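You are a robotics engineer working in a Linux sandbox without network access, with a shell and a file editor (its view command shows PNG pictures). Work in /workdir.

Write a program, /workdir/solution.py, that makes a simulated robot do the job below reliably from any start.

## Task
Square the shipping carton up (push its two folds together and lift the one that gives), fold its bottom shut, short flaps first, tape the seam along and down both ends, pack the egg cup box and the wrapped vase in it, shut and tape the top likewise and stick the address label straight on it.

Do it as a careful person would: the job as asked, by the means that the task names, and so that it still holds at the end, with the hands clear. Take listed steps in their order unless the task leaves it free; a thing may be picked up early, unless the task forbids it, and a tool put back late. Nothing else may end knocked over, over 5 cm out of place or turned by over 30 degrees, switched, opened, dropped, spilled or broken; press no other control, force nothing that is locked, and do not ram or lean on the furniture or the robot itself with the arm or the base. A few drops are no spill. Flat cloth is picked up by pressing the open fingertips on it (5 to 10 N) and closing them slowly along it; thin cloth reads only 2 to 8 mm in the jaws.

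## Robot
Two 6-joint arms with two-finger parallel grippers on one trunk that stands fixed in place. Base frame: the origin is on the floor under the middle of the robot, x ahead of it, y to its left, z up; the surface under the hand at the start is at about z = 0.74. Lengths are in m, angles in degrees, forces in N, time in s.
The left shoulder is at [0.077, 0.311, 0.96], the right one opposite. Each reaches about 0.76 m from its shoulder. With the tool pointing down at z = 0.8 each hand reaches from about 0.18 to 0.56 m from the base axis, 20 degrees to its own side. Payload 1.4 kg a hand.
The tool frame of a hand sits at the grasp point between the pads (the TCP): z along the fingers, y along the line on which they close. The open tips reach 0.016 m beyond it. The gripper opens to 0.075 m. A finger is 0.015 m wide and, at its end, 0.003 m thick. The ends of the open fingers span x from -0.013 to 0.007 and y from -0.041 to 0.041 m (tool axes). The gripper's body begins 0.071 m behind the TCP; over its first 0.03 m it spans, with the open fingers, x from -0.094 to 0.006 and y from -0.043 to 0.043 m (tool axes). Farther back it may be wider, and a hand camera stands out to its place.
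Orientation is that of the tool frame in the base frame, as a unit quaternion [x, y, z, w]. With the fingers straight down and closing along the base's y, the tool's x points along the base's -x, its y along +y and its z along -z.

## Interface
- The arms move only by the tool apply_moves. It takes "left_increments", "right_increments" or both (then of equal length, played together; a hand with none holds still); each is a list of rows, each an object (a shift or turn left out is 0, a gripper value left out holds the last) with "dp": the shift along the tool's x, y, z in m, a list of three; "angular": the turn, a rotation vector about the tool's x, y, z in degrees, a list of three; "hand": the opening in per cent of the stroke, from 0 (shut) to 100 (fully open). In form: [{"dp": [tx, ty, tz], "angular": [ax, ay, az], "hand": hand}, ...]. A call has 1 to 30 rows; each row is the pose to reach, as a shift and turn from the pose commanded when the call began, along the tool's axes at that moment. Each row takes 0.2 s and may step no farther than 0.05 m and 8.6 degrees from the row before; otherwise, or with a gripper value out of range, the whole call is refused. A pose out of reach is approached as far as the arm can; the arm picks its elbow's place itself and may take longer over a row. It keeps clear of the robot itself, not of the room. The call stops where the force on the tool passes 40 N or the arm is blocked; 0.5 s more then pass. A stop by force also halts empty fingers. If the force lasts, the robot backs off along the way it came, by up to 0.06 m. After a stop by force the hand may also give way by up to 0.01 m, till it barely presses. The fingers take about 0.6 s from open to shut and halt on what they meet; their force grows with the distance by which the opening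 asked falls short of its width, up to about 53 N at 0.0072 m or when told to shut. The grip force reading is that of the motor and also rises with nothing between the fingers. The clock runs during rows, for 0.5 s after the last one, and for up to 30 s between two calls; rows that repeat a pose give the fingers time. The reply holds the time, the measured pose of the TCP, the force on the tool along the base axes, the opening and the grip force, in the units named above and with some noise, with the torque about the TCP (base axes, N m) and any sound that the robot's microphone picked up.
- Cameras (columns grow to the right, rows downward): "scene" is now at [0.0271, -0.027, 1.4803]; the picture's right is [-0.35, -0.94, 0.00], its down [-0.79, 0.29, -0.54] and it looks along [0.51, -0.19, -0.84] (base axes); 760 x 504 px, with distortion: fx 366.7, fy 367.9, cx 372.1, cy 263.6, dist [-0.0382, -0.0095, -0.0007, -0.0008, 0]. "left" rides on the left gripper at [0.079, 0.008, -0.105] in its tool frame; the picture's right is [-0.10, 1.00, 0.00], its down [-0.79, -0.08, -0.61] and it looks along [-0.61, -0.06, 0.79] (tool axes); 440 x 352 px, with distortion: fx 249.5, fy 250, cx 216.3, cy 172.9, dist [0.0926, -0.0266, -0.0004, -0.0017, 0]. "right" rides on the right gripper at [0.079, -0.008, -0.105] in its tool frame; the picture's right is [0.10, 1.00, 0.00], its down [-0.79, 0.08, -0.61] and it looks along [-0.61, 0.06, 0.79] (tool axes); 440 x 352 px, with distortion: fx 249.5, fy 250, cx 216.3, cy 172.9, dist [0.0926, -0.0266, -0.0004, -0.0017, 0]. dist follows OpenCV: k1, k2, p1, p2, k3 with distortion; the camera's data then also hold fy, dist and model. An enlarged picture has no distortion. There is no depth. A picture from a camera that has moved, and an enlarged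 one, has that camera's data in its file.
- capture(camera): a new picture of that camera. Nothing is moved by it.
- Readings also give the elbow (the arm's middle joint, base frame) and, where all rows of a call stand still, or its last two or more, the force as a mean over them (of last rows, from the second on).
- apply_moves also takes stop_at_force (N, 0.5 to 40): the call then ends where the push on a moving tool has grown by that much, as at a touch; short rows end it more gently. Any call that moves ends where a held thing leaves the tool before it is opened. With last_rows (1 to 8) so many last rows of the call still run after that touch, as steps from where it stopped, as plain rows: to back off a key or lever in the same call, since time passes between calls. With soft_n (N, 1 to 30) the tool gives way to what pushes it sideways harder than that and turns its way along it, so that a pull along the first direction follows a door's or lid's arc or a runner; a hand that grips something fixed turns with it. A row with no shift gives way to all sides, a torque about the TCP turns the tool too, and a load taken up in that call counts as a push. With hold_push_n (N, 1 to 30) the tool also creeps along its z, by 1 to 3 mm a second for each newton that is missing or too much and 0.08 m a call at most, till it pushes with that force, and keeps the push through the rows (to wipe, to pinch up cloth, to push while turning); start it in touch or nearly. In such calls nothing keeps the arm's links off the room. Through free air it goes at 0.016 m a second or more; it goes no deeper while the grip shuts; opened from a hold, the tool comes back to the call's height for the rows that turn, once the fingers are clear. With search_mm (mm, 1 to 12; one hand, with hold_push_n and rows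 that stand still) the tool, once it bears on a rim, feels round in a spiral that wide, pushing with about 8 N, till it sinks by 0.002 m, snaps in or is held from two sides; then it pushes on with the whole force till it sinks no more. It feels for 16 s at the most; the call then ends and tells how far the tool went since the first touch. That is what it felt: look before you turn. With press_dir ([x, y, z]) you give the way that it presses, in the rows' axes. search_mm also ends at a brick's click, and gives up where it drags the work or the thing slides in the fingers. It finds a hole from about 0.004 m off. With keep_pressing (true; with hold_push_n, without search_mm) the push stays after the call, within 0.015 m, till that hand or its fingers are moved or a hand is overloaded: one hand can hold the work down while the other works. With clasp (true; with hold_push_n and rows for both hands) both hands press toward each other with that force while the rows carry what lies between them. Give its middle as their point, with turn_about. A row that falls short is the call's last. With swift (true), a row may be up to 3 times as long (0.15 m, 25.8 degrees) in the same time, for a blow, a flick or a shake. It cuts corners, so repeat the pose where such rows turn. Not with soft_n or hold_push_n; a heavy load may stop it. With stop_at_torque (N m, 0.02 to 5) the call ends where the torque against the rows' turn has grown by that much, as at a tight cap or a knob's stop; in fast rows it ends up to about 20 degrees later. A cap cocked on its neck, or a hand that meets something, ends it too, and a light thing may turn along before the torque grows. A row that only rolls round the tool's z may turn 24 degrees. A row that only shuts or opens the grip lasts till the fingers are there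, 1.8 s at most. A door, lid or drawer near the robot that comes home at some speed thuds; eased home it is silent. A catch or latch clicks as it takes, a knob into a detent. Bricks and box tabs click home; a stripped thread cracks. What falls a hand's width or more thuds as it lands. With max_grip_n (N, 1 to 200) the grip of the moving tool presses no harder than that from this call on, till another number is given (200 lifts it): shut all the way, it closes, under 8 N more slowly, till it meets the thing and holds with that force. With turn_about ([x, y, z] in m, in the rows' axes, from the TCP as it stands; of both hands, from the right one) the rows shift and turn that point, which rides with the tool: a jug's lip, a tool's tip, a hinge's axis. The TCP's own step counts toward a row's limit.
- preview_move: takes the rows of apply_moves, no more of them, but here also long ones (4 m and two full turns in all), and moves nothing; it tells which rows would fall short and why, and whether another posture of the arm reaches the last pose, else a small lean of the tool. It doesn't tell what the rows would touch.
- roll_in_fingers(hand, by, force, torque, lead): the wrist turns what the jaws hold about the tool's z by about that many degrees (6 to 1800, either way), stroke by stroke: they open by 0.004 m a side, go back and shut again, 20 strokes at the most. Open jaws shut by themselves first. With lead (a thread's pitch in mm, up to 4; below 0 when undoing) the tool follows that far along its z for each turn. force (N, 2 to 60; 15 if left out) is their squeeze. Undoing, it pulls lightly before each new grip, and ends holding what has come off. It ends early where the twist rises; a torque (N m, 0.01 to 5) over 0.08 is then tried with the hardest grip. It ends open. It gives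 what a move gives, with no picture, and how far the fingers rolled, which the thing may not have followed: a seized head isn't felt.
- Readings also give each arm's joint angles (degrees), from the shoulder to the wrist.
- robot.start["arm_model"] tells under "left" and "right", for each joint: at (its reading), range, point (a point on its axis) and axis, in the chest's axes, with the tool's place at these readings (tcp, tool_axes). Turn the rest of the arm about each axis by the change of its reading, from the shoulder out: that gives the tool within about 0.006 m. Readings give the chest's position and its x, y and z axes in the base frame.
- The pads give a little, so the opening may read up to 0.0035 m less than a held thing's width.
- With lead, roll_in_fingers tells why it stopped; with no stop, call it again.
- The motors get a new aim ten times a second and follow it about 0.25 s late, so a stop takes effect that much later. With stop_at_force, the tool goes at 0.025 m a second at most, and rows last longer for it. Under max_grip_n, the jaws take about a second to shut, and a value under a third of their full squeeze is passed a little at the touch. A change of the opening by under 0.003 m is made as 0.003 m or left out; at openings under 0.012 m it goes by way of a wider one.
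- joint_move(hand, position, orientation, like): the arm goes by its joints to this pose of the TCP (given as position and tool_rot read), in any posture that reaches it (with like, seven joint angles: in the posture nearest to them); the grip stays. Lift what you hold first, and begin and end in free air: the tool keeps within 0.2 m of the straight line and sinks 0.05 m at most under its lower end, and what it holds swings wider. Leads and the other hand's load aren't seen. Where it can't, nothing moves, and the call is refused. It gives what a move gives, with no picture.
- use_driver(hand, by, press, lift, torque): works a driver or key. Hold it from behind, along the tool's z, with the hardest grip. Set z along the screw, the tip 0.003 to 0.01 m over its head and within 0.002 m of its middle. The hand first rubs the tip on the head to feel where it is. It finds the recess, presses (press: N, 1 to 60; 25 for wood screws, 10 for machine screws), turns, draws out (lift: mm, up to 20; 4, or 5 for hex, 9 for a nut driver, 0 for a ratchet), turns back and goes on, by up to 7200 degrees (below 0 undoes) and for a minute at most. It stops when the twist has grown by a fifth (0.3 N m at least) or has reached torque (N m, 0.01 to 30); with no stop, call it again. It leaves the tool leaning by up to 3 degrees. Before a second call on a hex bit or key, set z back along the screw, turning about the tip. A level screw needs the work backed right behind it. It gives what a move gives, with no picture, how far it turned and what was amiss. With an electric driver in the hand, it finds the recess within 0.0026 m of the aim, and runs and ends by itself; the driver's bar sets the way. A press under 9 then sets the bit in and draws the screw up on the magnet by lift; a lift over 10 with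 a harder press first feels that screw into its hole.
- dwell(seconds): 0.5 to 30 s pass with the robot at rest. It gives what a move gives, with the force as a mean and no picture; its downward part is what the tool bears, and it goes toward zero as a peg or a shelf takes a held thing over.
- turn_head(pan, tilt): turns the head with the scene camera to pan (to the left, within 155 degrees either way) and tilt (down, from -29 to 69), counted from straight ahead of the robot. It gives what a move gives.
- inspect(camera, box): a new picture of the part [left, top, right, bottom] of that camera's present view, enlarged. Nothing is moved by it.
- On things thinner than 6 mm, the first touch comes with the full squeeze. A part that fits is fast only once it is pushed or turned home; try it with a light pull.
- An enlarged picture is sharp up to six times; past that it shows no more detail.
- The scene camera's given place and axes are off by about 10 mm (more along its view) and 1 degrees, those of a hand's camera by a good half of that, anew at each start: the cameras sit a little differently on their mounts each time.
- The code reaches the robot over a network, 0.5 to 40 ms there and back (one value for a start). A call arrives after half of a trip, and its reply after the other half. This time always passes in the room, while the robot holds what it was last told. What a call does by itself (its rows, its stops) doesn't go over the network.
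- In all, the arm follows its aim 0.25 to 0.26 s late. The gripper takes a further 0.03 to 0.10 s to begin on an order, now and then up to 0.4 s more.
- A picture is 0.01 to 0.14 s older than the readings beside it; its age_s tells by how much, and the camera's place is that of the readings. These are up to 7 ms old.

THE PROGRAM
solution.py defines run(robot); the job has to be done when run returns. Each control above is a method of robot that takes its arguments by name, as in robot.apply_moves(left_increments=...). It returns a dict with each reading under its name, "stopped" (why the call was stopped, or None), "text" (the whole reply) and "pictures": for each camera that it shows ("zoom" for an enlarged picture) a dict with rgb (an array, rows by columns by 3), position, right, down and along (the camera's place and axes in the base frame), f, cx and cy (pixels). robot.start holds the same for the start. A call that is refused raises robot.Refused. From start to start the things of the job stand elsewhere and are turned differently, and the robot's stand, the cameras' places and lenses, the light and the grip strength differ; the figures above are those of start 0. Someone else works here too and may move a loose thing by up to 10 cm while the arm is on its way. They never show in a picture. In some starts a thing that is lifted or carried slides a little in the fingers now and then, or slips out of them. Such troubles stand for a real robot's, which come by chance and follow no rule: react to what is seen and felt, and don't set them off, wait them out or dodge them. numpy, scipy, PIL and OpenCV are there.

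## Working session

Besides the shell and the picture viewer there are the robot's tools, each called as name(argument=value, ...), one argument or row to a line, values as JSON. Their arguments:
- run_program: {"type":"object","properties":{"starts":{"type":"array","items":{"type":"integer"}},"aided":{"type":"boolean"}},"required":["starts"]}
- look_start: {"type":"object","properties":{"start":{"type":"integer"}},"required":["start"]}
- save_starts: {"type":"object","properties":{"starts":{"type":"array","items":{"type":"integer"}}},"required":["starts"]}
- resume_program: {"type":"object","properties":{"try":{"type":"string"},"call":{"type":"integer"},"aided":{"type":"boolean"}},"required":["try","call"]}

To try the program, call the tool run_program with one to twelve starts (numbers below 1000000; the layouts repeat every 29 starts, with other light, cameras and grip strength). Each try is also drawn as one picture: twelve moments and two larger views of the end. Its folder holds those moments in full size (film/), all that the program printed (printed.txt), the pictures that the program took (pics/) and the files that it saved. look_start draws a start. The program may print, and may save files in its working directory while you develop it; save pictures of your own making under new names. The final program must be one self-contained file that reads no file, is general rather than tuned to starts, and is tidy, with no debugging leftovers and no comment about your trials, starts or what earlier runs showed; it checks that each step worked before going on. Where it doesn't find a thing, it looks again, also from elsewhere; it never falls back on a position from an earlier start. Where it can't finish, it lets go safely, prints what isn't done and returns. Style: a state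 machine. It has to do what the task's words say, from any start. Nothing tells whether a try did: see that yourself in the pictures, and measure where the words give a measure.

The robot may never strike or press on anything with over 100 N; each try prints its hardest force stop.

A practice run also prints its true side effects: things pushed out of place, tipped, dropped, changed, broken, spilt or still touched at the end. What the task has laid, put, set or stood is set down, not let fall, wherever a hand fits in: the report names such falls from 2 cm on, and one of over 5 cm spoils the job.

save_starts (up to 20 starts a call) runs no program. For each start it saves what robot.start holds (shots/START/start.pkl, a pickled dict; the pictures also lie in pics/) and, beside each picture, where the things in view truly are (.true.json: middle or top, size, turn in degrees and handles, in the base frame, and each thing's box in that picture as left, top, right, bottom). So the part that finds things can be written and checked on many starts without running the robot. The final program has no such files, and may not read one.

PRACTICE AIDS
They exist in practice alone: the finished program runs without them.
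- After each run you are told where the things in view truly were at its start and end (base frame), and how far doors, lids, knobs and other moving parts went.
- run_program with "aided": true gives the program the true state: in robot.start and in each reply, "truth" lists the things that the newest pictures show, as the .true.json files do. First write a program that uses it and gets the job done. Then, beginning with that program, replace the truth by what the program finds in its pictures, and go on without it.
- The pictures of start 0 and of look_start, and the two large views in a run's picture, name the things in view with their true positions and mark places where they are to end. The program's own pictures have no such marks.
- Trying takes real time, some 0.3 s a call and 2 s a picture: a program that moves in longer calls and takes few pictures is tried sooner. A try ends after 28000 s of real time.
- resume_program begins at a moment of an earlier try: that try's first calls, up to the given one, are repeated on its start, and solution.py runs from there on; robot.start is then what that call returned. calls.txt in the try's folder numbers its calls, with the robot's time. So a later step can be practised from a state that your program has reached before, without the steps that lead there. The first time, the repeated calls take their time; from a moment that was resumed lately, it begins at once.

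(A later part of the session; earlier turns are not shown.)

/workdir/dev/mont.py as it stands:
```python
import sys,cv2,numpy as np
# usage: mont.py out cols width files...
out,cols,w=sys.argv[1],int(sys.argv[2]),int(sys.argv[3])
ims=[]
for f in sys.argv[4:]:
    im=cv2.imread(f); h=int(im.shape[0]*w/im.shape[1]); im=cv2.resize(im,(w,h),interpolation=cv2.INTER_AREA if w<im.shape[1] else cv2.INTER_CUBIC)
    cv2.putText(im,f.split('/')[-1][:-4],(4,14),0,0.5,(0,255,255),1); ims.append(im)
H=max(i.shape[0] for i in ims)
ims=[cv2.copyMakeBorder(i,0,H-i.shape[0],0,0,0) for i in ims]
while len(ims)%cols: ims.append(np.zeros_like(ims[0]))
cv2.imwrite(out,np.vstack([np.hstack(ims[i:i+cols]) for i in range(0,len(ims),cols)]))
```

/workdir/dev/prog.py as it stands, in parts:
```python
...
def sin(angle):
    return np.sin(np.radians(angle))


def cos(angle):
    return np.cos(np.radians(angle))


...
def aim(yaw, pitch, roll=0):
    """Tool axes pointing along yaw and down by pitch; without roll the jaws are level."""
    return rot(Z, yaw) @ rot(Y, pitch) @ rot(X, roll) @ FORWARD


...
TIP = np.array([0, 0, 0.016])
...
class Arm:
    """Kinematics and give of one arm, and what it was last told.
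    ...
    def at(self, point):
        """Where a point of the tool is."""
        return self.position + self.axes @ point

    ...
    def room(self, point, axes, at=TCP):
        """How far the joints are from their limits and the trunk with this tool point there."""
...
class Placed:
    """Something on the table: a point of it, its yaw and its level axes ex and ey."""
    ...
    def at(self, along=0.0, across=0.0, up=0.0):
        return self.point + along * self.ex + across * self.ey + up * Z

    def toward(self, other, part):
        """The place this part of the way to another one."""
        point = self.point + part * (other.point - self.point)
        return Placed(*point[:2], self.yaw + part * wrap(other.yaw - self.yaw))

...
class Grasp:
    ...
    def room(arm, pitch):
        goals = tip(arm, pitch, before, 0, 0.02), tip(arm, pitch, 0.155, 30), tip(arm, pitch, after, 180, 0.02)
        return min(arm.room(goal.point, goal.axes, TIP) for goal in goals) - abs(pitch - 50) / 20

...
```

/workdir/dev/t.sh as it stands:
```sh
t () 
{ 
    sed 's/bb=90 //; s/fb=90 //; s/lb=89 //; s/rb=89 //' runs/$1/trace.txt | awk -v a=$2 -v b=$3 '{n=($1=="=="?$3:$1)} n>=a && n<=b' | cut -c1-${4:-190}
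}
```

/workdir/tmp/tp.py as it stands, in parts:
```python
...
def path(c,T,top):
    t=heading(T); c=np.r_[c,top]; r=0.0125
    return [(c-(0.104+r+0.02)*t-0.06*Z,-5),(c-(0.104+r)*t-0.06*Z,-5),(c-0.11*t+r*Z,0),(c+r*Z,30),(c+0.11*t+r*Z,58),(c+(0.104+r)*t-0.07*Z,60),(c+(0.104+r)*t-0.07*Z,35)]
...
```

```bash
cd /workdir; cat dev/src/60_flaps.py dev/src/70_tape.py
```

```text
# ------------------------------------------------------------------- skills: the standing carton

def fold_short_flaps(rig, box, hold):
    """Bend both short flaps far in, so that they spring back level; the lesser angle reached."""
    point = np.array([0.003, 0, 0.016])

    def hinge(arm):
        return box.at(-arm.side * LONG / 2, -arm.side * 0.004, box.high)

    def tips(angle, force=0.0, off=0.0, up=0.0):
        pitch, leg = np.interp(angle, (0, 90, 130), (40, 55, 60)), {}
        for arm in rig.arms:
            inward = arm.side * box.ex
            along, onto = sin(angle) * inward + cos(angle) * Z, cos(angle) * inward - sin(angle) * Z
            axes = frame(cos(14) * (cos(pitch) * inward - sin(pitch) * Z) + sin(14) * box.ey,
                         x=-sin(pitch) * inward - cos(pitch) * Z)
            leg[arm] = Goal(hinge(arm) + 0.045 * along - (0.004 + off) * onto + up * Z, axes, 0, force * onto, point)
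        return leg

    rig.fly(tips(0, 0, 0.05, 0.04))
    rig.move(tips(0, 0, 0.02))
    rig.settle(*rig.arms)
    rig.move(tips(0), speed=0.04)
    rig.track(*[tips(angle, force) for angle, force in (
        (10, 1), (20, 1.5), (30, 2), (45, 2), (60, 2.5), (75, 3), (90, 3), (105, 3), (120, 3.5), (135, 4),
        (150, 4.5), (150, 4.5))], speed=0.04)
    rig.wait(hold)
    reached = min(atan2(arm.side * (arm.at(point) - hinge(arm)) @ box.ex, (arm.at(point) - hinge(arm))[2]) % 360
                  for arm in rig.arms)
    rig.relax()
    rig.move(tips(130, 2), tips(110, 1), tips(90), tips(70, 0, 0.02), tips(30, 0, 0.05, 0.04), speed=0.08)
    rig.rest()
    return reached


def swivel(rig, box, to):
    """Pinch the upright back flap and slide the carton round till it stands as `to` does."""
    arm = rig.left

    def pinch(part, up=0.0, width=None):
        place = box.toward(to, part)
        return {arm: Goal(place.at(-0.03, SHORT / 2 + 0.0015, box.high + 0.05 + up), aim(place.yaw, 42), width)}

    rig.fly(pinch(0, 0.052, 0.053))
    rig.settle(arm)
    rig.track(pinch(0), speed=0.08)
    rig.settle(arm)
    rig.jaws(arm, 0, force=20)
    check_pinched(arm)
    rig.move(*[pinch(part) for part in np.linspace(0, 1, 7)[1:]], speed=0.08, turn=25)
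    rig.settle(arm)
    rig.jaws(arm, 0.045)
    rig.move(pinch(1, 0.055))
    rig.rest(arm)


def fold_long_flaps(rig, box, hold):
    """Fold both long flaps down on the short ones; how far above the hinges the higher tip stayed."""
    def tips(inward, up, force=0.0):
        angle = max(0, atan2(inward, up))
        return {arm: Goal(box.at(0, arm.side * (0.075 + 0.002 * cos(angle) - inward), box.high + 0.003 + up),
                          aim(box.yaw - 48 * arm.side, 35), 0,
                          -force * (arm.side * cos(angle) * box.ey + sin(angle) * Z), TIP) for arm in rig.arms}

    rig.fly(tips(-0.04, 0.1))
    rig.move(tips(-0.025, 0.046))
    rig.settle(*rig.arms)
    rig.track(tips(-0.01, 0.046), tips(0, 0.046), speed=0.04)
    rig.track(tips(0.008, 0.046, 3), tips(0.02, 0.045, 5), tips(0.032, 0.04, 5.5), tips(0.041, 0.031, 5.5),
              tips(0.047, 0.021, 5.5), tips(0.049, 0.011, 5.5), tips(0.049, 0.002, 6), tries=2, speed=0.04)
    rig.move(tips(0.049, 0, 8))
    rig.wait(hold)
    short = max(arm.at(TIP)[2] for arm in rig.arms) - TABLE - box.high
    rig.relax()
    rig.move(tips(0.046, 0.012, 2), tips(0.04, 0.03), tips(0.02, 0.06), tips(-0.04, 0.09), speed=0.08)
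    rig.rest()
    return short


def swing(rig, box, to, force):
    """Take the shut carton between two fingertips and slide it round till it stands as `to` does."""
    def tips(part, off=0.0, press=0.0, up=0.0):
        place = box.toward(to, part)
        return {arm: Goal(place.at(0, arm.side * (0.0765 + off), box.high - 0.055 + up),
                          aim(place.yaw - 58 * arm.side, 40), 0, -arm.side * press * place.ey, TIP)
                for arm in rig.arms}

    rig.fly(tips(0, 0.05, 0, 0.1))
    rig.move(tips(0, 0.025))
    rig.settle(*rig.arms)
    rig.move(tips(0), tips(0, 0, force), speed=0.04)
    rig.track(*[tips(part, 0, force) for part in (0.25, 0.5, 0.75, 1, 1)], speed=0.06, turn=20, bearing=True)
    rig.move(tips(1), tips(1, 0.025), speed=0.05)
    rig.relax()
    rig.move(tips(1, 0.05, 0, 0.1))
    rig.rest()


def turn_over(rig, box):
    """Lift the carton between two fingertips on its long walls and roll it onto its taped bottom."""
    def tip(arm, pitch, high, angle, off=0.0, force=0.0, lean=12):
        way = cos(pitch) * box.ex - sin(pitch) * Z
        return Goal(box.at(0, arm.side * (0.0745 + off), high),
                    frame(sin(lean) * way - arm.side * cos(lean) * box.ey,
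                          x=cos(325 - angle) * box.ex + sin(325 - angle) * Z),
                    0, force * (0.047 * Z - arm.side * box.ey), TIP)

    def room(arm, pitch):
        goals = tip(arm, pitch, before, 0, 0.02), tip(arm, pitch, 0.155, 30), tip(arm, pitch, after, 180, 0.02)
        return min(arm.room(goal.point, goal.axes, TIP) for goal in goals) - abs(pitch - 50) / 20

    def tips(*pose, **more):
        return {arm: tip(arm, pitch, *pose, **more) for arm, pitch in pitches.items()}

    before, after, force = 0.106, 0.075, 9.5
    pitches = {arm: max(range(20, 81, 5), key=lambda pitch: room(arm, pitch)) for arm in rig.arms}
    rig.fly(tips(0.2, 0, 0.05, lean=30))
    rig.move(tips(before + 0.02, 0, 0.025, lean=20), tips(before, 0, 0.015))
    rig.settle(*rig.arms)
    rig.move(tips(before, 0), tips(before, 0, 0, force), speed=0.04)
    rig.move(*[tips(high, angle, 0, force) for high, angle in (
        (0.13, 0), (0.155, 30), (0.155, 90), (0.15, 150), (0.125, 180), (after + 0.015, 180))], speed=0.06, turn=25)
    rig.move(tips(after - 0.002, 180, 0, force), tips(after, 180), tips(after, 180, 0.02), speed=0.04)
    rig.relax()
    rig.move(tips(after + 0.03, 175, 0.04, lean=18), tips(0.2, 120, 0.05, lean=30))
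    rig.rest()

# ------------------------------------------------------------------------------- skills: taping

def lower_tip(width):
    return np.array([0, -width / 2, 0.016])


def at_handle(gun, tilt):
    """The open hand across the gun's handle, its lower fingertip down by the table."""
    point = gun.at(HeldGun.OUT, 0.016 + 0.014 * sin(tilt), 0.013 - 0.014 * cos(tilt))
    return Goal(point, frame(sin(tilt) * gun.ey - cos(tilt) * Z, x=-gun.ex), OPEN, at=lower_tip(OPEN))


def handle_tilt(arm, gun, room=5):
    """The least tilt at which the hand reaches the handle, or None.

    Up to 35 degrees, the handle turns flat in the jaws when it is lifted.
    """
    for tilt in range(31, 36):
        goal = at_handle(gun, tilt)
        if arm.room(goal.point, goal.axes, goal.at) >= room:
            return tilt
    return None


def pull_within_reach(arm, gun):
    """The shift and turn of the gun that bring its handle within reach."""
    way = unit((arm.base - gun.point) * (1, 1, 0))
    for far in np.arange(0.02, 0.075, 0.01):
        turn = np.clip(wrap(yaw_of(way) + 85 - gun.yaw), -280 * far, 0)
        if handle_tilt(arm, Gun(*(gun.point + far * way)[:2], gun.yaw + turn), room=20):
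            break
    return far * way, turn


def check_gun(eyes, gun):
    """Make sure, with the camera of the hand above it, that the gun still lies there."""
    seen = eyes.measure_gun(gun, eyes.picture(eyes.rig.right))
    if not seen or not seen.near(gun, 0.025, 10):
        raise GunMoved("the tape gun is no longer there")


def drag_gun(rig, eyes, gun, shift, turn):
    """Press a fingertip on the roll and slide the gun; pressed off its middle, it turns as it goes."""
    arm, way = rig.right, unit(shift)
    shift = shift + 0.01 * way
    aside = np.clip(turn / (7000 * norm(shift)), -0.04, 0.04) * np.cross(way, Z)
    outward = unit((gun.point - arm.base) * (1, 1, 0))
    lead = shift if way @ outward > 0 else 0
    goal = arm.first_in_reach([Goal(gun.at(0.004, 0, Gun.TOP) + aside + along * way + lead,
                                    aim(yaw_of(outward), pitch, 90), at=TIP)
                               for along in (-0.022, 0.022, 0.032) for pitch in range(55, 19, -5)], room=4)

    def tip(part, up=0.0, press=0.0, pull=0.0):
        point = goal.point - lead + part * shift + up * (Z - outward / 2)
        return {arm: Goal(point, goal.axes, 0, pull * way - press * Z, TIP)}

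    rig.fly(tip(0, 0.08))
    check_gun(eyes, gun)
    rig.move(tip(0, 0.02))
    rig.settle(arm)
    rig.move(tip(0), tip(0, 0, 7), speed=0.04)
    rig.track(*[tip(part, 0, 7, 3.3) for part in (0.5, 1, 1)], speed=0.04, bearing=True)
    rig.move(tip(1, 0, 7))
    rig.relax()
    rig.move(tip(1), tip(1, 0.08), speed=0.08)
    rig.rest(arm)


def leave_handle(rig, gun):
    arm = rig.right
    point = arm.aimed(lower_tip(0.04)) + 0.002 * Z
    rig.move(*[{arm: Goal(point, width=width, at=lower_tip(width))} for width in (0.045, 0.055, 0.065, OPEN)],
             speed=0.03, max_grip_n=200)
    rig.move(*[{arm: Goal(arm.aimed() - back * gun.ey + up * Z)}
               for back, up in ((0.02, 0.012), (0.05, 0.085), (0.13, 0.18))], speed=0.1)
    rig.rest(arm)


def lift_gun(rig, eyes, gun, tilt):
    arm, goal = rig.right, at_handle(gun, tilt)

    def short_of(back, up):
        return {arm: Goal(goal.point - back * gun.ey + up * Z, goal.axes, OPEN, at=goal.at)}

    rig.fly({arm: Goal([0.5, -0.38, 0.98], aim(0, 45), OPEN)}, short_of(0.055, 0.09))
    check_gun(eyes, gun)
    rig.move(short_of(0.025, 0.022), speed=0.1)
    rig.settle(arm)
    rig.track(short_of(0.02, 0.004), short_of(0.01, 0.001), short_of(0, 0), tries=2, within=0.003, speed=0.04)
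    rig.move(*[{arm: Goal(goal.point, width=width, push=-3 * Z, at=lower_tip(width))}
               for width in (0.066, 0.057, 0.048, 0.042)], speed=0.02)
    rig.jaws(arm, 0)
    if not 0.016 < arm.width < 0.048:
        leave_handle(rig, gun)
        raise Trouble("the fingers missed the tape gun's handle")
    start = arm.aimed()
    arm.carry(3.7, np.array([0.085, -0.018, 0.005]), Goal([0.5, -0.25, 1.05], aim(40, 0)))
    rig.go(arm, start + 0.07 * Z - 0.025 * gun.ey, speed=0.06)
    if arm.width > 0.03:
        rig.go(arm, start + 0.004 * Z, speed=0.04)
        arm.carry()
        leave_handle(rig, gun)
        raise Trouble("the tape gun's handle does not turn flat in the jaws")
    rig.go(arm, start + 0.15 * Z - 0.07 * gun.ey, speed=0.08)
    rig.rest(arm)


def on_edge(held, place, tilt, angle):
    """The pose of the hand, tilted by `tilt`, when the gun stands by `angle` on the edge of its roll."""
    handle = held.axes.T @ -held.origin + (0, Gun.RADIUS, Gun.MIDDLE)
    return (place.at(0, -Gun.RADIUS) + rot(place.ex, angle) @ rot(Z, place.yaw) @ handle,
            rot(place.ex, tilt) @ rot(Z, place.yaw) @ held.axes.T)


def laying_tilt(arm, held, place):
    """The least tilt at which the hand can lay the gun here and open, or None."""
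    for tilt in range(31, 47, 3):
        point, axes = on_edge(held, place, tilt, 0)
        if arm.room(point + 0.02 * place.ey, axes) >= 6:
            return tilt
    return None


def lay_gun(rig, held, place, tilt):
    """Stand the gun on the edge of its roll, let it sink onto its side and let go."""
    arm = rig.right

    def tilted(angle, up=0.0, back=0.0, **more):
        point, axes = on_edge(held, place, tilt, angle)
        return {arm: Goal(point - back * place.ey + up * Z, axes, **more)}

    rig.relax()
    rig.fly({arm: Goal([0.45, -0.3, 1.08], aim(30, 0))}, tilted(tilt, 0.1, 0.03))
    rig.settle(arm)
    rig.move(tilted(tilt, 0.035), speed=0.06)
    rig.settle(arm)
    rig.move(tilted(tilt, 0.012), speed=0.03)
    arm.carry()
    arm.relax()
    rig.move(tilted(tilt, 0.005, push=Z), speed=0.03)
    rig.jaws(arm, 0, force=6)
    rig.move(tilted(tilt / 2, push=0.5 * Z), tilted(0), speed=0.03)
    leave_handle(rig, place)


class Taping:
    """Rolls tape up the carton's far end, along the seam and down the near end, feeling for the edges.

    The left hand holds the long flaps down, first ahead of the roller and then behind it.
    Each stage goes on from where the roller is, so that it can be taken up again after a stop.
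    """

    RADIUS, START = 0.0125, -0.048

    def __init__(self, rig, box, held):
        self.rig, self.box, self.held = rig, box, held
        self.holding, self.top, self.whole = 0, None, True

    def roller(self, along, up, lean=0, ahead=0.0, down=0.0):
        """The roller's axle along the seam and above it, the gun leaning ahead and pushing.

        Down the near end the hand also pitches, which keeps the wrist off its stop.
        """
        box, pitch = self.box, np.interp(up, (-0.075, -0.02), (6, 0)) * (along < 0)
        return {self.rig.right: Goal(box.at(along, 0, box.high + 0.001 + up),
                                     aim(box.yaw + 90, pitch, -lean) @ self.held.swing.T,
                                     push=-ahead * box.ex - down * Z, at=self.held.roller)}

    def where(self):
        offset = self.rig.right.at(self.held.roller) - self.box.at(up=self.box.high + 0.001)
        return offset @ self.box.ex, offset[2]

    def roll(self, *legs, speed=0.03):
        self.rig.track(*legs, speed=speed, turn=20, bearing=True)

    def lay(self, pose, steps, rips):
        """Roll through the steps after the first, and over all again if too little tape is heard to unroll."""
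        self.rig.heard("rip")
        for way in (steps[1:], [*steps[::-1], *steps[1:]]):
            self.roll(*[pose(step) for step in way], speed=0.04)
            rips -= self.rig.heard("rip")
            if rips <= 0:
                return
        self.whole = False

    def hold(self, along, across, axes, width, force):
        rig, arm, point = self.rig, self.rig.left, self.box.at(along, across, self.box.high + 0.003)
        rig.go(arm, point + 0.075 * Z, axes, width, at=TIP)
        rig.track({arm: Goal(point + 0.04 * Z, at=TIP)})
        rig.settle(arm)
        self.holding = force
        rig.move({arm: Goal(point + 0.015 * Z, at=TIP)}, {arm: Goal(point, push=-force * Z, at=TIP)}, speed=0.04)

    def hold_again(self):
        self.holding *= 0.8
        self.rig.go(self.rig.left, push=-self.holding * Z, at=TIP)

    def unhold(self):
        arm, self.holding = self.rig.left, 0
        self.rig.move({arm: Goal(at=TIP)}, {arm: Goal(arm.aimed() + 0.04 * Z)})
        arm.relax()

    def approach(self):
        self.hold(-0.05, 0, aim(self.box.yaw, 56), 0.045, 14)
        self.rig.move(self.roller(0.155, 0.04), by_joints=True)
        self.rig.settle(self.rig.right)

    def find_the_end(self):
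        rig, wall = self.rig, LONG / 2 + 0.003 + self.RADIUS
        rig.track(self.roller(wall + 0.03, self.START), speed=0.08)
        rig.settle(rig.right)
        rig.move(self.roller(wall, self.START), self.roller(wall, self.START, 0, 4), speed=0.03)
        self.roll(self.roller(self.where()[0], self.START, 0, 4.5))
        if abs(self.where()[0] - wall) > 0.025:
            raise Trouble("the roller does not find the carton's end")

    def up_the_end(self):
        wall, start = self.where()
        for up in (up for up in (-0.036, -0.024, *np.arange(-0.012, 0.05, 0.005)) if up > start):
            self.roll(self.roller(wall, up, 0, 4.5))
            if self.where()[0] < wall - 0.008:
                break
        along, up = wall - 0.033, max(self.where()[1], self.RADIUS)
        self.rig.right.relax()
        self.rig.move(self.roller(along, up), speed=0.05)
        self.rig.settle(self.rig.right, within=0.006)
        self.rig.move(self.roller(along, up, 0, 0, 3), self.roller(along, up, 0, 0, 7), speed=0.03)

    def along_the_seam(self):
        def pose(along):
            return self.roller(along, up, np.interp(along, (-0.083, 0.015), (50, 0)), 0, 7)

        box, axes, (start, up) = self.box, aim(self.box.yaw - 40, 48), self.where()
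        if start > 0.04:
            self.lay(pose, (start + 0.008, 0.06, 0.037, 0.015), 1)
        self.unhold()
        self.rig.go(self.rig.left, box.at(0.02, 0.2, box.high + 0.06), axes, 0, at=TIP)
        if start > -0.05:
            self.lay(pose, (0.03, -0.01, -0.035, -0.06, -0.083), 3)
        self.hold(0.04, 0.02, axes, 0, 12)

    def over_the_edge(self):
        rig = self.rig
        edge, top = self.where()
        rig.move(self.roller(edge, top, 55, 0, 4))
        for along in np.arange(edge - 0.006, -0.16, -0.006):
            self.roll(self.roller(along, top, 55, 0, 4))
            if self.where()[1] < top - 0.009:
                break
        along = self.where()[0] - 0.003
        rig.move(self.roller(along, top - 0.02, 55, 0, 2), self.roller(along, top - 0.028, 55, -1, 1),
                 self.roller(along, top - 0.028, 55, -4.5), speed=0.03)
        if self.where()[1] > top - 0.02:
            raise Trouble("the roller does not get over the carton's edge")
        self.top = top - self.RADIUS

    def down_the_end(self):
        """Roll down the near end, and lean the gun back till its blade takes the tape."""
        def pose(depth):
            return self.roller(along, self.top - depth, 56, -5)

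        rig, along, leans = self.rig, self.where()[0], (50, 44, 38, 32, 26)
        rig.heard("snap")
        self.lay(pose, (0.008, 0.016, 0.03, 0.044), 1)
        for depth in (0.052, 0.059, 0.066):
            self.roll(pose(depth))
            if rig.heard("snap"):
                leans = leans[:3]
                break
        (along, up), bias = self.where(), rig.right.bias
        for lean in leans:
            self.roll(self.roller(along, up, lean, -5))
            if rig.heard("snap"):
                break
        rig.right.bias = bias
        rig.move(self.roller(along, up, lean), self.roller(along - 0.04, up + 0.01, lean), speed=0.04)

    def lift_off(self):
        rig = self.rig
        self.unhold()
        rig.go(rig.left, rig.left.aimed() + 0.15 * Y + 0.04 * Z)
        rig.rest(rig.left)
        rig.move(self.roller(self.where()[0], 0.06, 20), speed=0.1)
        rig.rest(rig.right)
```

```bash
cd /workdir; . dev/t.sh; t 117_start4 630 660 220; ls runs/117_start4 | tail -20
```

```text
630 leave_handle:1727 | r [0.704,-0.358,0.744] d[7,-1,13] r2 F[-3,0,3] w74.5
631 leave_handle:1729 | r [0.589,-0.365,0.946] d[2,1,-1] r0 F[2,-1,0] w74.5
632 leave_handle:1731 | r [0.33,-0.359,1.002] d[0,1,2] r1 F[0,0,1] w74.5
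== TAKE_LABEL2 634
635 find_box ([0.441, -0.006], -24) skew -1 flaps [91.0, 91.0, 84.0, 90.0] err [-1.0, 1.0] -1.2 bt=90 ft=90 lt=90 lw=89 rt=90 front [0.415, -0.073, 0.795] 157/90
636 swing:1616 | l [0.488,0.112,0.89] d[-4,2,-5] r1 F[-2,0,-1] w0.0 | r [0.384,-0.123,0.889] d[-6,-1,-6] r2 F[0,0,0] w0.0
637 swing:1617 | l [0.475,0.089,0.792] d[-8,2,-3] r2 F[0,1,0] w0.0 | r [0.391,-0.103,0.784] d[-9,-5,-11] r3 F[1,-1,1] w0.0
638 swing:1618 | l [0.483,0.099,0.806] d[2,0,0] r1 F[-2,0,1] w0.0 | r [0.393,-0.104,0.808] d[3,1,2] r1 F[1,0,-1] w0.0
639 swing:1618 | r [0.393,-0.103,0.81] d[3,2,4] r1 F[0,0,-1] w0.0
640 swing:1618 | r [0.39,-0.105,0.807] d[0,0,1] r0 F[0,0,0] w0.0
641 swing:1619 | l [0.473,0.062,0.794] d[1,-2,-1] r1 F[3,3,-1] w0.0 | r [0.41,-0.075,0.796] d[-1,0,1] r0 F[-3,-5,0] w0.0
642 swing:1620 | l [0.458,0.074,0.797] d[-1,-1,2] r1 F[2,4,-1] w0.0 | r [0.412,-0.072,0.788] d[-15,2,-7] r4 F[-6,-2,3] w0.0
643 swing:1620 | l [0.453,0.081,0.8] d[6,-2,5] r2 F[3,4,-2] w0.0 | r [0.388,-0.06,0.777] d[-56,9,-18] r16 F[-15,4,6] w0.0
644 swing:1620 | l [0.447,0.091,0.806] d[13,2,11] r3 F[1,6,-1] w0.0 | r [0.451,-0.066,0.789] d[-11,-4,-6] r3 F[-7,0,0] w0.0
645 swing:1620 | l [0.416,0.074,0.798] d[-5,-17,3] r4 F[1,1,-1] w0.0 | r [0.537,-0.047,0.827] d[58,4,32] r19 F[-2,-2,1] w0.0
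646 swing:1620 | l [0.423,0.079,0.803] d[1,-12,8] r3 F[1,0,-2] w0.0 | r [0.495,-0.059,0.798] d[16,-8,3] r5 F[0,-3,1] w0.0
647 swing:1621 | l [0.408,0.117,0.792] d[-4,3,-3] r2 F[2,-1,-1] w0.0 | r [0.499,-0.079,0.798] d[11,-5,3] r3 F[-4,4,2] w0.0
648 swing:1623 | l [0.41,0.133,0.904] d[7,-4,9] r3 F[0,0,0] w0.0 | r [0.502,-0.097,0.894] d[5,1,-1] r1 F[0,0,-1] w0.0
649 swing:1624 | l [0.331,0.36,1.001] d[1,0,1] r1 F[0,0,0] w0.0 | r [0.33,-0.359,1.003] d[0,1,3] r1 F[1,-1,2] w0.0
650 find_box ([0.451, 0.009], 19) skew -1 flaps [91.0, 91.0, 84.0, 85.0] err [-0.0, 1.0] -1.4 bt=90 ft=90 lt=89 lw=89 rt=89 front [0.477, -0.059, 0.795] -159/90
651 take_label:2344 | r [0.209,-0.558,0.995] d[-1,2,-5] r1 F[-1,2,-1] w0.0
653 measure_label ([0.428, -0.289], -68) err [-8.0, 2.0] -1.5
653 find_label ([0.428, -0.289], -68) err [-8.0, 2.0] -1.5
654 take_label:2346 | r [0.33,-0.36,1.003] d[0,0,3] r1 F[1,-1,1] w0.0
655 peel_label:1979 | r [0.403,-0.234,0.902] d[-4,2,-3] r1 F[-2,-2,0] w42.1
656 measure_label ([0.429, -0.296], -68) err [-7.0, -5.0] -1.1
657 peel_label:1983 | r [0.396,-0.216,0.835] d[-3,-1,0] r0 F[0,0,1] w42.1
658 peel_label:1985 | r [0.4,-0.216,0.811] d[0,1,1] r0 F[0,0,1] w42.1
659 peel_label:1985 | r [0.405,-0.235,0.807] d[-1,1,-3] r1 F[2,2,-1] w42.1
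660 peel_label:1986 | r [0.412,-0.247,0.825] d[1,1,-1] r0 F[1,1,0] w42.1
s442_FETCH2.png
s454_PACK2.png
s460_FETCH2.png
s494_FOLD_SHORT2.png
s533_FOLD_LONG2.png
s554_TAKE_GUN2.png
s568_SET_GUN2.png
s577_TAPE_UP2.png
s594_TAPE_ALONG2.png
s601_TAPE_OVER2.png
s611_TAPE_DOWN2.png
s619_CHECK_TAPE2.png
s633_LAY_GUN2.png
s672_TAKE_LABEL2.png
s693_TAKE_LABEL2.png
s714_TAKE_LABEL2.png
s735_TAKE_LABEL2.png
solution.py
texts.txt
trace.txt
```

```bash
cd /workdir; ls dev | head -80; cat dev/t.sh
```

```text
__pycache__
build.sh
caltest.py
cfg.json
clear.py
d.sh
dry.py
drytest.py
ed.py
exp.py
harness.py
kin.py
layouts.py
lib.py
lib_old.py
mont.py
ms.sh
pics.py
prog.py
src
steps0.py
steps1.py
steps2.py
steps3.py
stiff.py
t.sh
vis.py
x_body.py
x_gun.py
x_gun2.py
x_pop.py
t () 
{ 
    sed 's/bb=90 //; s/fb=90 //; s/lb=89 //; s/rb=89 //' runs/$1/trace.txt | awk -v a=$2 -v b=$3 '{n=($1=="=="?$3:$1)} n>=a && n<=b' | cut -c1-${4:-190}
}
```

```bash
cd /workdir; cat dev/dry.py dev/drytest.py dev/layouts.py
```

```text
import sys; sys.path.insert(0,'/workdir/dev')
from lib import *
import lib, exp, io, contextlib
os.chdir('/workdir/tmp')
class Fake:
    def __init__(s):
        s.start=pickle.load(open('/workdir/shots/0/start.pkl','rb')); s.start['truth']=json.load(open('/workdir/shots/0/pics/000_scene.true.json'))['things']; s.pic=s.start['pictures']['scene']
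    def __getattr__(s,name):
        def f(**k):
            return {'stopped':None,'text':'','pictures':{c:s.pic for c in('scene','left','right','zoom')}}
        return f

def send(s,rows,**o):
    for h,r in rows.items():
        ms=[h.margin(*h.fk(q)) for q,_ in r]; i=int(np.argmin(ms))
        f=sys._getframe(1)
        while 'lib.py' in f.f_code.co_filename: f=f.f_back
        if ms[i]<6: print('line',f.f_lineno,h.name,'margin',round(ms[i]),h.fk(r[i][0])[0],np.round(r[i][0]))
        h.cp,h.cR=h.fk(r[-1][0]); h.p,h.R=h.wp.copy(),h.wR.copy(); h.q=h.ik(h.p,h.R)
    return True
Bot.dry=True; Bot.hzoom=lambda *a,**k:None; Bot.send=send; Bot.show=lambda *a,**k:None; Bot.snap=lambda *a,**k:None; Bot.hsnap=lambda *a,**k:None; Bot.save=lambda *a:None
_init=Bot.__init__
def init(s,robot,state=None):
    if state: robot.start={}
    _init(s,robot,state)
Bot.__init__=init
lib.print=lambda *a,**k:None; exp.print=lambda *a,**k:None
exp.run(Fake()); print('dry ok')
"run the skills against an ideal robot, print least joint room per source line"
import sys,traceback,collections; sys.path.insert(0,'/workdir/dev')
import prog
from prog import *
class Fake(Rig):
    def __init__(s):
        s.left,s.right=s.arms=Arm('left'),Arm('right'); s.sounds='snap'; s.rooms=collections.OrderedDict()
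        for a in s.arms: a.joints=a.solve(np.array([0.33,0.36*a.side,1.0]),aim(-10*a.side,55)); a.reading=(None,a.joints); a.sent=a.joints; a.stay(); a.position,a.axes=a.wanted; a.width=0.004; a.lo,a.hi=a.low,a.high
    def call(s,*a,**k): return {}
    def heard(s,x): return True
    def _send(s,commands,options):
        f=[f for f in traceback.extract_stack() if f.filename.endswith('prog.py') and f.lineno>Path.row.__code__.co_firstlineno+20]
        for a,rows in commands.items():
            for q,w in rows:
                m=np.r_[q-a.lo,a.hi-q,q[2]-26,max(69+a.side*q[0],35-q[1])]
                if f:
                    k=(f[-1].name,f[-1].lineno,a.name[0]); s.rooms[k]=min(s.rooms.get(k,(99,'')),(round(m.min()),'0- 1- 2- 3- 4- 5- 0+ 1+ 2+ 3+ 4+ 5+ E B'.split()[m.argmin()]))
            a.sent=rows[-1][0]; a.position,a.axes=a.wanted; a.joints=a.solve(*a.wanted)
    def report(s,below=8):
        print('  ',[(k,v) for k,v in s.rooms.items() if v[0]<below]); s.rooms.clear()
def least(f,*a,width=0.004):
    r=Fake(); r.left.width=r.right.width=width
    for arm in r.arms: arm.low=arm.low-30; arm.high=arm.high+30
    try: f(r,*a)
    except Trouble as e: return (-99,'')
    k=min(r.rooms,key=r.rooms.get); return r.rooms[k]+(k[1],k[2])
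def t(f,*a,width=0.004):
    r=Fake(); r.left.width=r.right.width=width
    try: f(r,*a)
    except Trouble as e: print('TROUBLE',e,[x.lineno for x in traceback.extract_tb(e.__traceback__)][1:3])
    print(f.__name__,end=''); r.report()
import sys,json,glob; sys.path.insert(0,'/workdir/dev')
from prog import *
def truth(k):
    T={}
    for f in glob.glob(f'/workdir/shots/{k}/**/*.true.json',recursive=True):
        d=json.load(open(f)); d=d if isinstance(d,list) else d.get('things',d)
        for t in d: T[t['name']]=t
    return T
if __name__=='__main__':
  L=Arm('left')
  for k in range(29):
    T=truth(k); out=[]
    for w in(EGG_BOX,VASE):
        t=T.get(w.name)
        if not t: out.append('   none'); continue
        c=np.array(t['centre']); best=None
        for tilt in sorted(range(-44,45,4),key=abs):
            for lam in range(0,46,5):
                for yaw in(t['yaw'],t['yaw']+180):
                    M=rot(heading(yaw),tilt)@aim(yaw,90-lam)
                    for off in(0,0.02,-0.02):
                        p=c+off*heading(yaw)+0.008*Z
                        if min(L.room(p,M),L.room(p+0.03*Z-0.03*M[:,2],M))>=4 and not best: best=(tilt,lam,off)
            if best: break
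        out.append(f"{c[0]:.2f},{c[1]:.2f} r{norm((c-L.base)[:2]):.2f} rel{wrap(t['yaw']-yaw_of(c-L.base),180):4.0f} {best}")
    f=T.get('label feeder'); i=T.get('shipping carton inside')
    print(k,' | '.join(out),'| feeder',f and (np.round(f['centre'][:2],2).tolist(),round(f['yaw'])),'flat',i and (np.round(i['top'][:2],2).tolist(),round(i['yaw'])))
```

```bash
cd /workdir; cat > tmp/sw.py <<'E'
import sys; sys.path.insert(0,'dev')
from drytest import *
R,L=Arm('right'),Arm('left')
for (a,b,high) in ((Placed(0.445,-0.005,-24),Placed(0.43,0.14,20),.179),(Placed(0.445,-0.005,-24),Placed(0.45,0.02,22),.11)):
  for pitch,roll,off in ((40,0,58),(40,90,58),(40,-90,58),(45,70,58),(45,-70,58),(45,60,58),(45,-60,58)):
    out=[]
    for arm in (L,R):
        rooms=[];cam=[]
        for part in (0,.5,1):
            p=a.toward(b,part); pt=p.at(0,arm.side*0.0765,high-0.055); ax=aim(p.yaw-off*arm.side,pitch,roll*arm.side)
            rooms.append(round(arm.room(pt,ax,TIP))); c=pt+ax@(np.array([0.079,0,-0.105])-TIP); cam.append(c)
        body=pt+ax@(np.array([-0.094,0,-0.071])-TIP)
        edge=ax@np.array([-sin(43),0,-cos(43)])
        out.append(f"{arm.name} {rooms} camz {cam[0][2]:.3f} body out {(body-pt)@p.ey*arm.side:.3f} z {body[2]:.3f} edge out {edge@p.ey*arm.side:.2f}")
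    print(high,pitch,roll,' | '.join(out))
E
python3 tmp/sw.py
```

```text
0.179 40 0 left [44, 49, 30] camz 0.881 body out 0.005 z 0.992 edge out 0.10 | right [37, 37, 34] camz 0.881 body out 0.005 z 0.992 edge out 0.10
0.179 40 90 left [-27, -8, 9] camz 0.942 body out 0.007 z 0.920 edge out 0.11 | right [28, 16, -2] camz 0.942 body out 0.007 z 0.920 edge out 0.11
0.179 40 -90 left [42, 48, 29] camz 0.942 body out 0.106 z 0.920 edge out 0.84 | right [32, 45, 41] camz 0.942 body out 0.106 z 0.920 edge out 0.84
0.179 45 70 left [-6, 12, 24] camz 0.930 body out -0.014 z 0.948 edge out -0.04 | right [29, 31, 18] camz 0.930 body out -0.014 z 0.948 edge out -0.04
0.179 45 -70 left [47, 53, 36] camz 0.930 body out 0.080 z 0.948 edge out 0.64 | right [40, 43, 38] camz 0.930 body out 0.080 z 0.948 edge out 0.64
0.179 45 60 left [4, 23, 26] camz 0.922 body out -0.019 z 0.959 edge out -0.08 | right [30, 31, 28] camz 0.922 body out -0.019 z 0.959 edge out -0.08
0.179 45 -60 left [47, 53, 36] camz 0.922 body out 0.067 z 0.959 edge out 0.55 | right [41, 42, 38] camz 0.922 body out 0.067 z 0.959 edge out 0.55
0.11 40 0 left [44, 48, 35] camz 0.812 body out 0.005 z 0.923 edge out 0.10 | right [35, 46, 46] camz 0.812 body out 0.005 z 0.923 edge out 0.10
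0.11 40 90 left [-27, 3, 26] camz 0.873 body out 0.007 z 0.851 edge out 0.11 | right [28, 7, -22] camz 0.873 body out 0.007 z 0.851 edge out 0.11
0.11 40 -90 left [42, 51, 30] camz 0.873 body out 0.106 z 0.851 edge out 0.84 | right [29, 49, 43] camz 0.873 body out 0.106 z 0.851 edge out 0.84
0.11 45 70 left [-6, 22, 33] camz 0.861 body out -0.014 z 0.879 edge out -0.04 | right [29, 27, -1] camz 0.861 body out -0.014 z 0.879 edge out -0.04
0.11 45 -70 left [47, 55, 36] camz 0.861 body out 0.080 z 0.879 edge out 0.64 | right [35, 52, 49] camz 0.861 body out 0.080 z 0.879 edge out 0.64
0.11 45 60 left [4, 32, 34] camz 0.853 body out -0.019 z 0.890 edge out -0.08 | right [30, 37, 9] camz 0.853 body out -0.019 z 0.890 edge out -0.08
0.11 45 -60 left [47, 54, 37] camz 0.853 body out 0.067 z 0.890 edge out 0.55 | right [37, 51, 49] camz 0.853 body out 0.067 z 0.890 edge out 0.55
```

```bash
cd /workdir; . dev/t.sh; t 117_start4 660 676 200; ls runs/116_start0 | tail -14; python3 dev/mont.py tmp/c.png 2 760 runs/117_start4/s672_TAKE_LABEL2.png runs/116_start0/s7*_TAKE_LABEL2.png runs/116_start0/s7*STICK*.png
```

```text
660 peel_label:1986 | r [0.412,-0.247,0.825] d[1,1,-1] r0 F[1,1,0] w42.1
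661 peel_label:1987 | r [0.405,-0.237,0.827] d[-2,-1,2] r0 F[0,1,0] w42.1
662 peel_label:1987 | r [0.406,-0.239,0.833] d[-3,1,-1] r0 F[0,1,0] w42.1
663 peel_label:1987 | r [0.408,-0.244,0.841] d[-2,0,1] r0 F[0,0,-1] w42.1
664 peel_label:1988 | r [0.41,-0.247,0.841] d[0,-2,1] r1 F[-2,-2,0] w12.9
666 peel_label:1992 | r [0.431,-0.298,0.869] d[0,-3,0] r1 F[-2,0,-2] w0.0
667 peel_label:1993 | r [0.422,-0.271,0.958] d[2,-2,1] r1 F[0,0,-1] w0.0
668 recover:2109 | l [0.33,0.36,1.003] d[0,0,0] r0 F[0,0,0] w0.0 | r [0.42,-0.27,0.958] d[-1,1,0] r1 F[0,0,1] w0.0
669 recover:2114 | l [0.32,0.362,1.04] d[1,0,1] r1 F[1,-2,-1] w0.0
670 recover:2114 | r [0.416,-0.258,0.989] d[-1,0,-3] r0 F[0,0,0] w0.0
671 recover:2114 | l [0.329,0.359,0.997] d[-1,-1,-3] r1 F[0,0,1] w0.0 | r [0.325,-0.363,1.002] d[-5,-3,2] r2 F[1,0,1] w0.0
== TAKE_LABEL2 673
674 find_box ([0.451, 0.009], 19) skew -1 flaps [91.0, 91.0, 84.0, 85.0] err [-0.0, 1.0] -1.6 bt=90 ft=90 lt=89 lw=89 rt=89 front [0.477, -0.059, 0.795] -159/90
675 take_label:2344 | r [0.209,-0.559,0.995] d[-1,1,-5] r1 F[-1,2,-1] w0.0
s747_lay_labe1980.png
s749_lay_labe1980.png
s755_lay_labe1983.png
s757_lay_labe1985.png
s759_lay_labe1986.png
s761_lay_labe1988.png
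s774_lay_labe1991.png
s776_lay_labe1992.png
s778_STICK_LABEL2.png
s796_TIDY2.png
s802_TIDY2.png
solution.py
texts.txt
trace.txt
```

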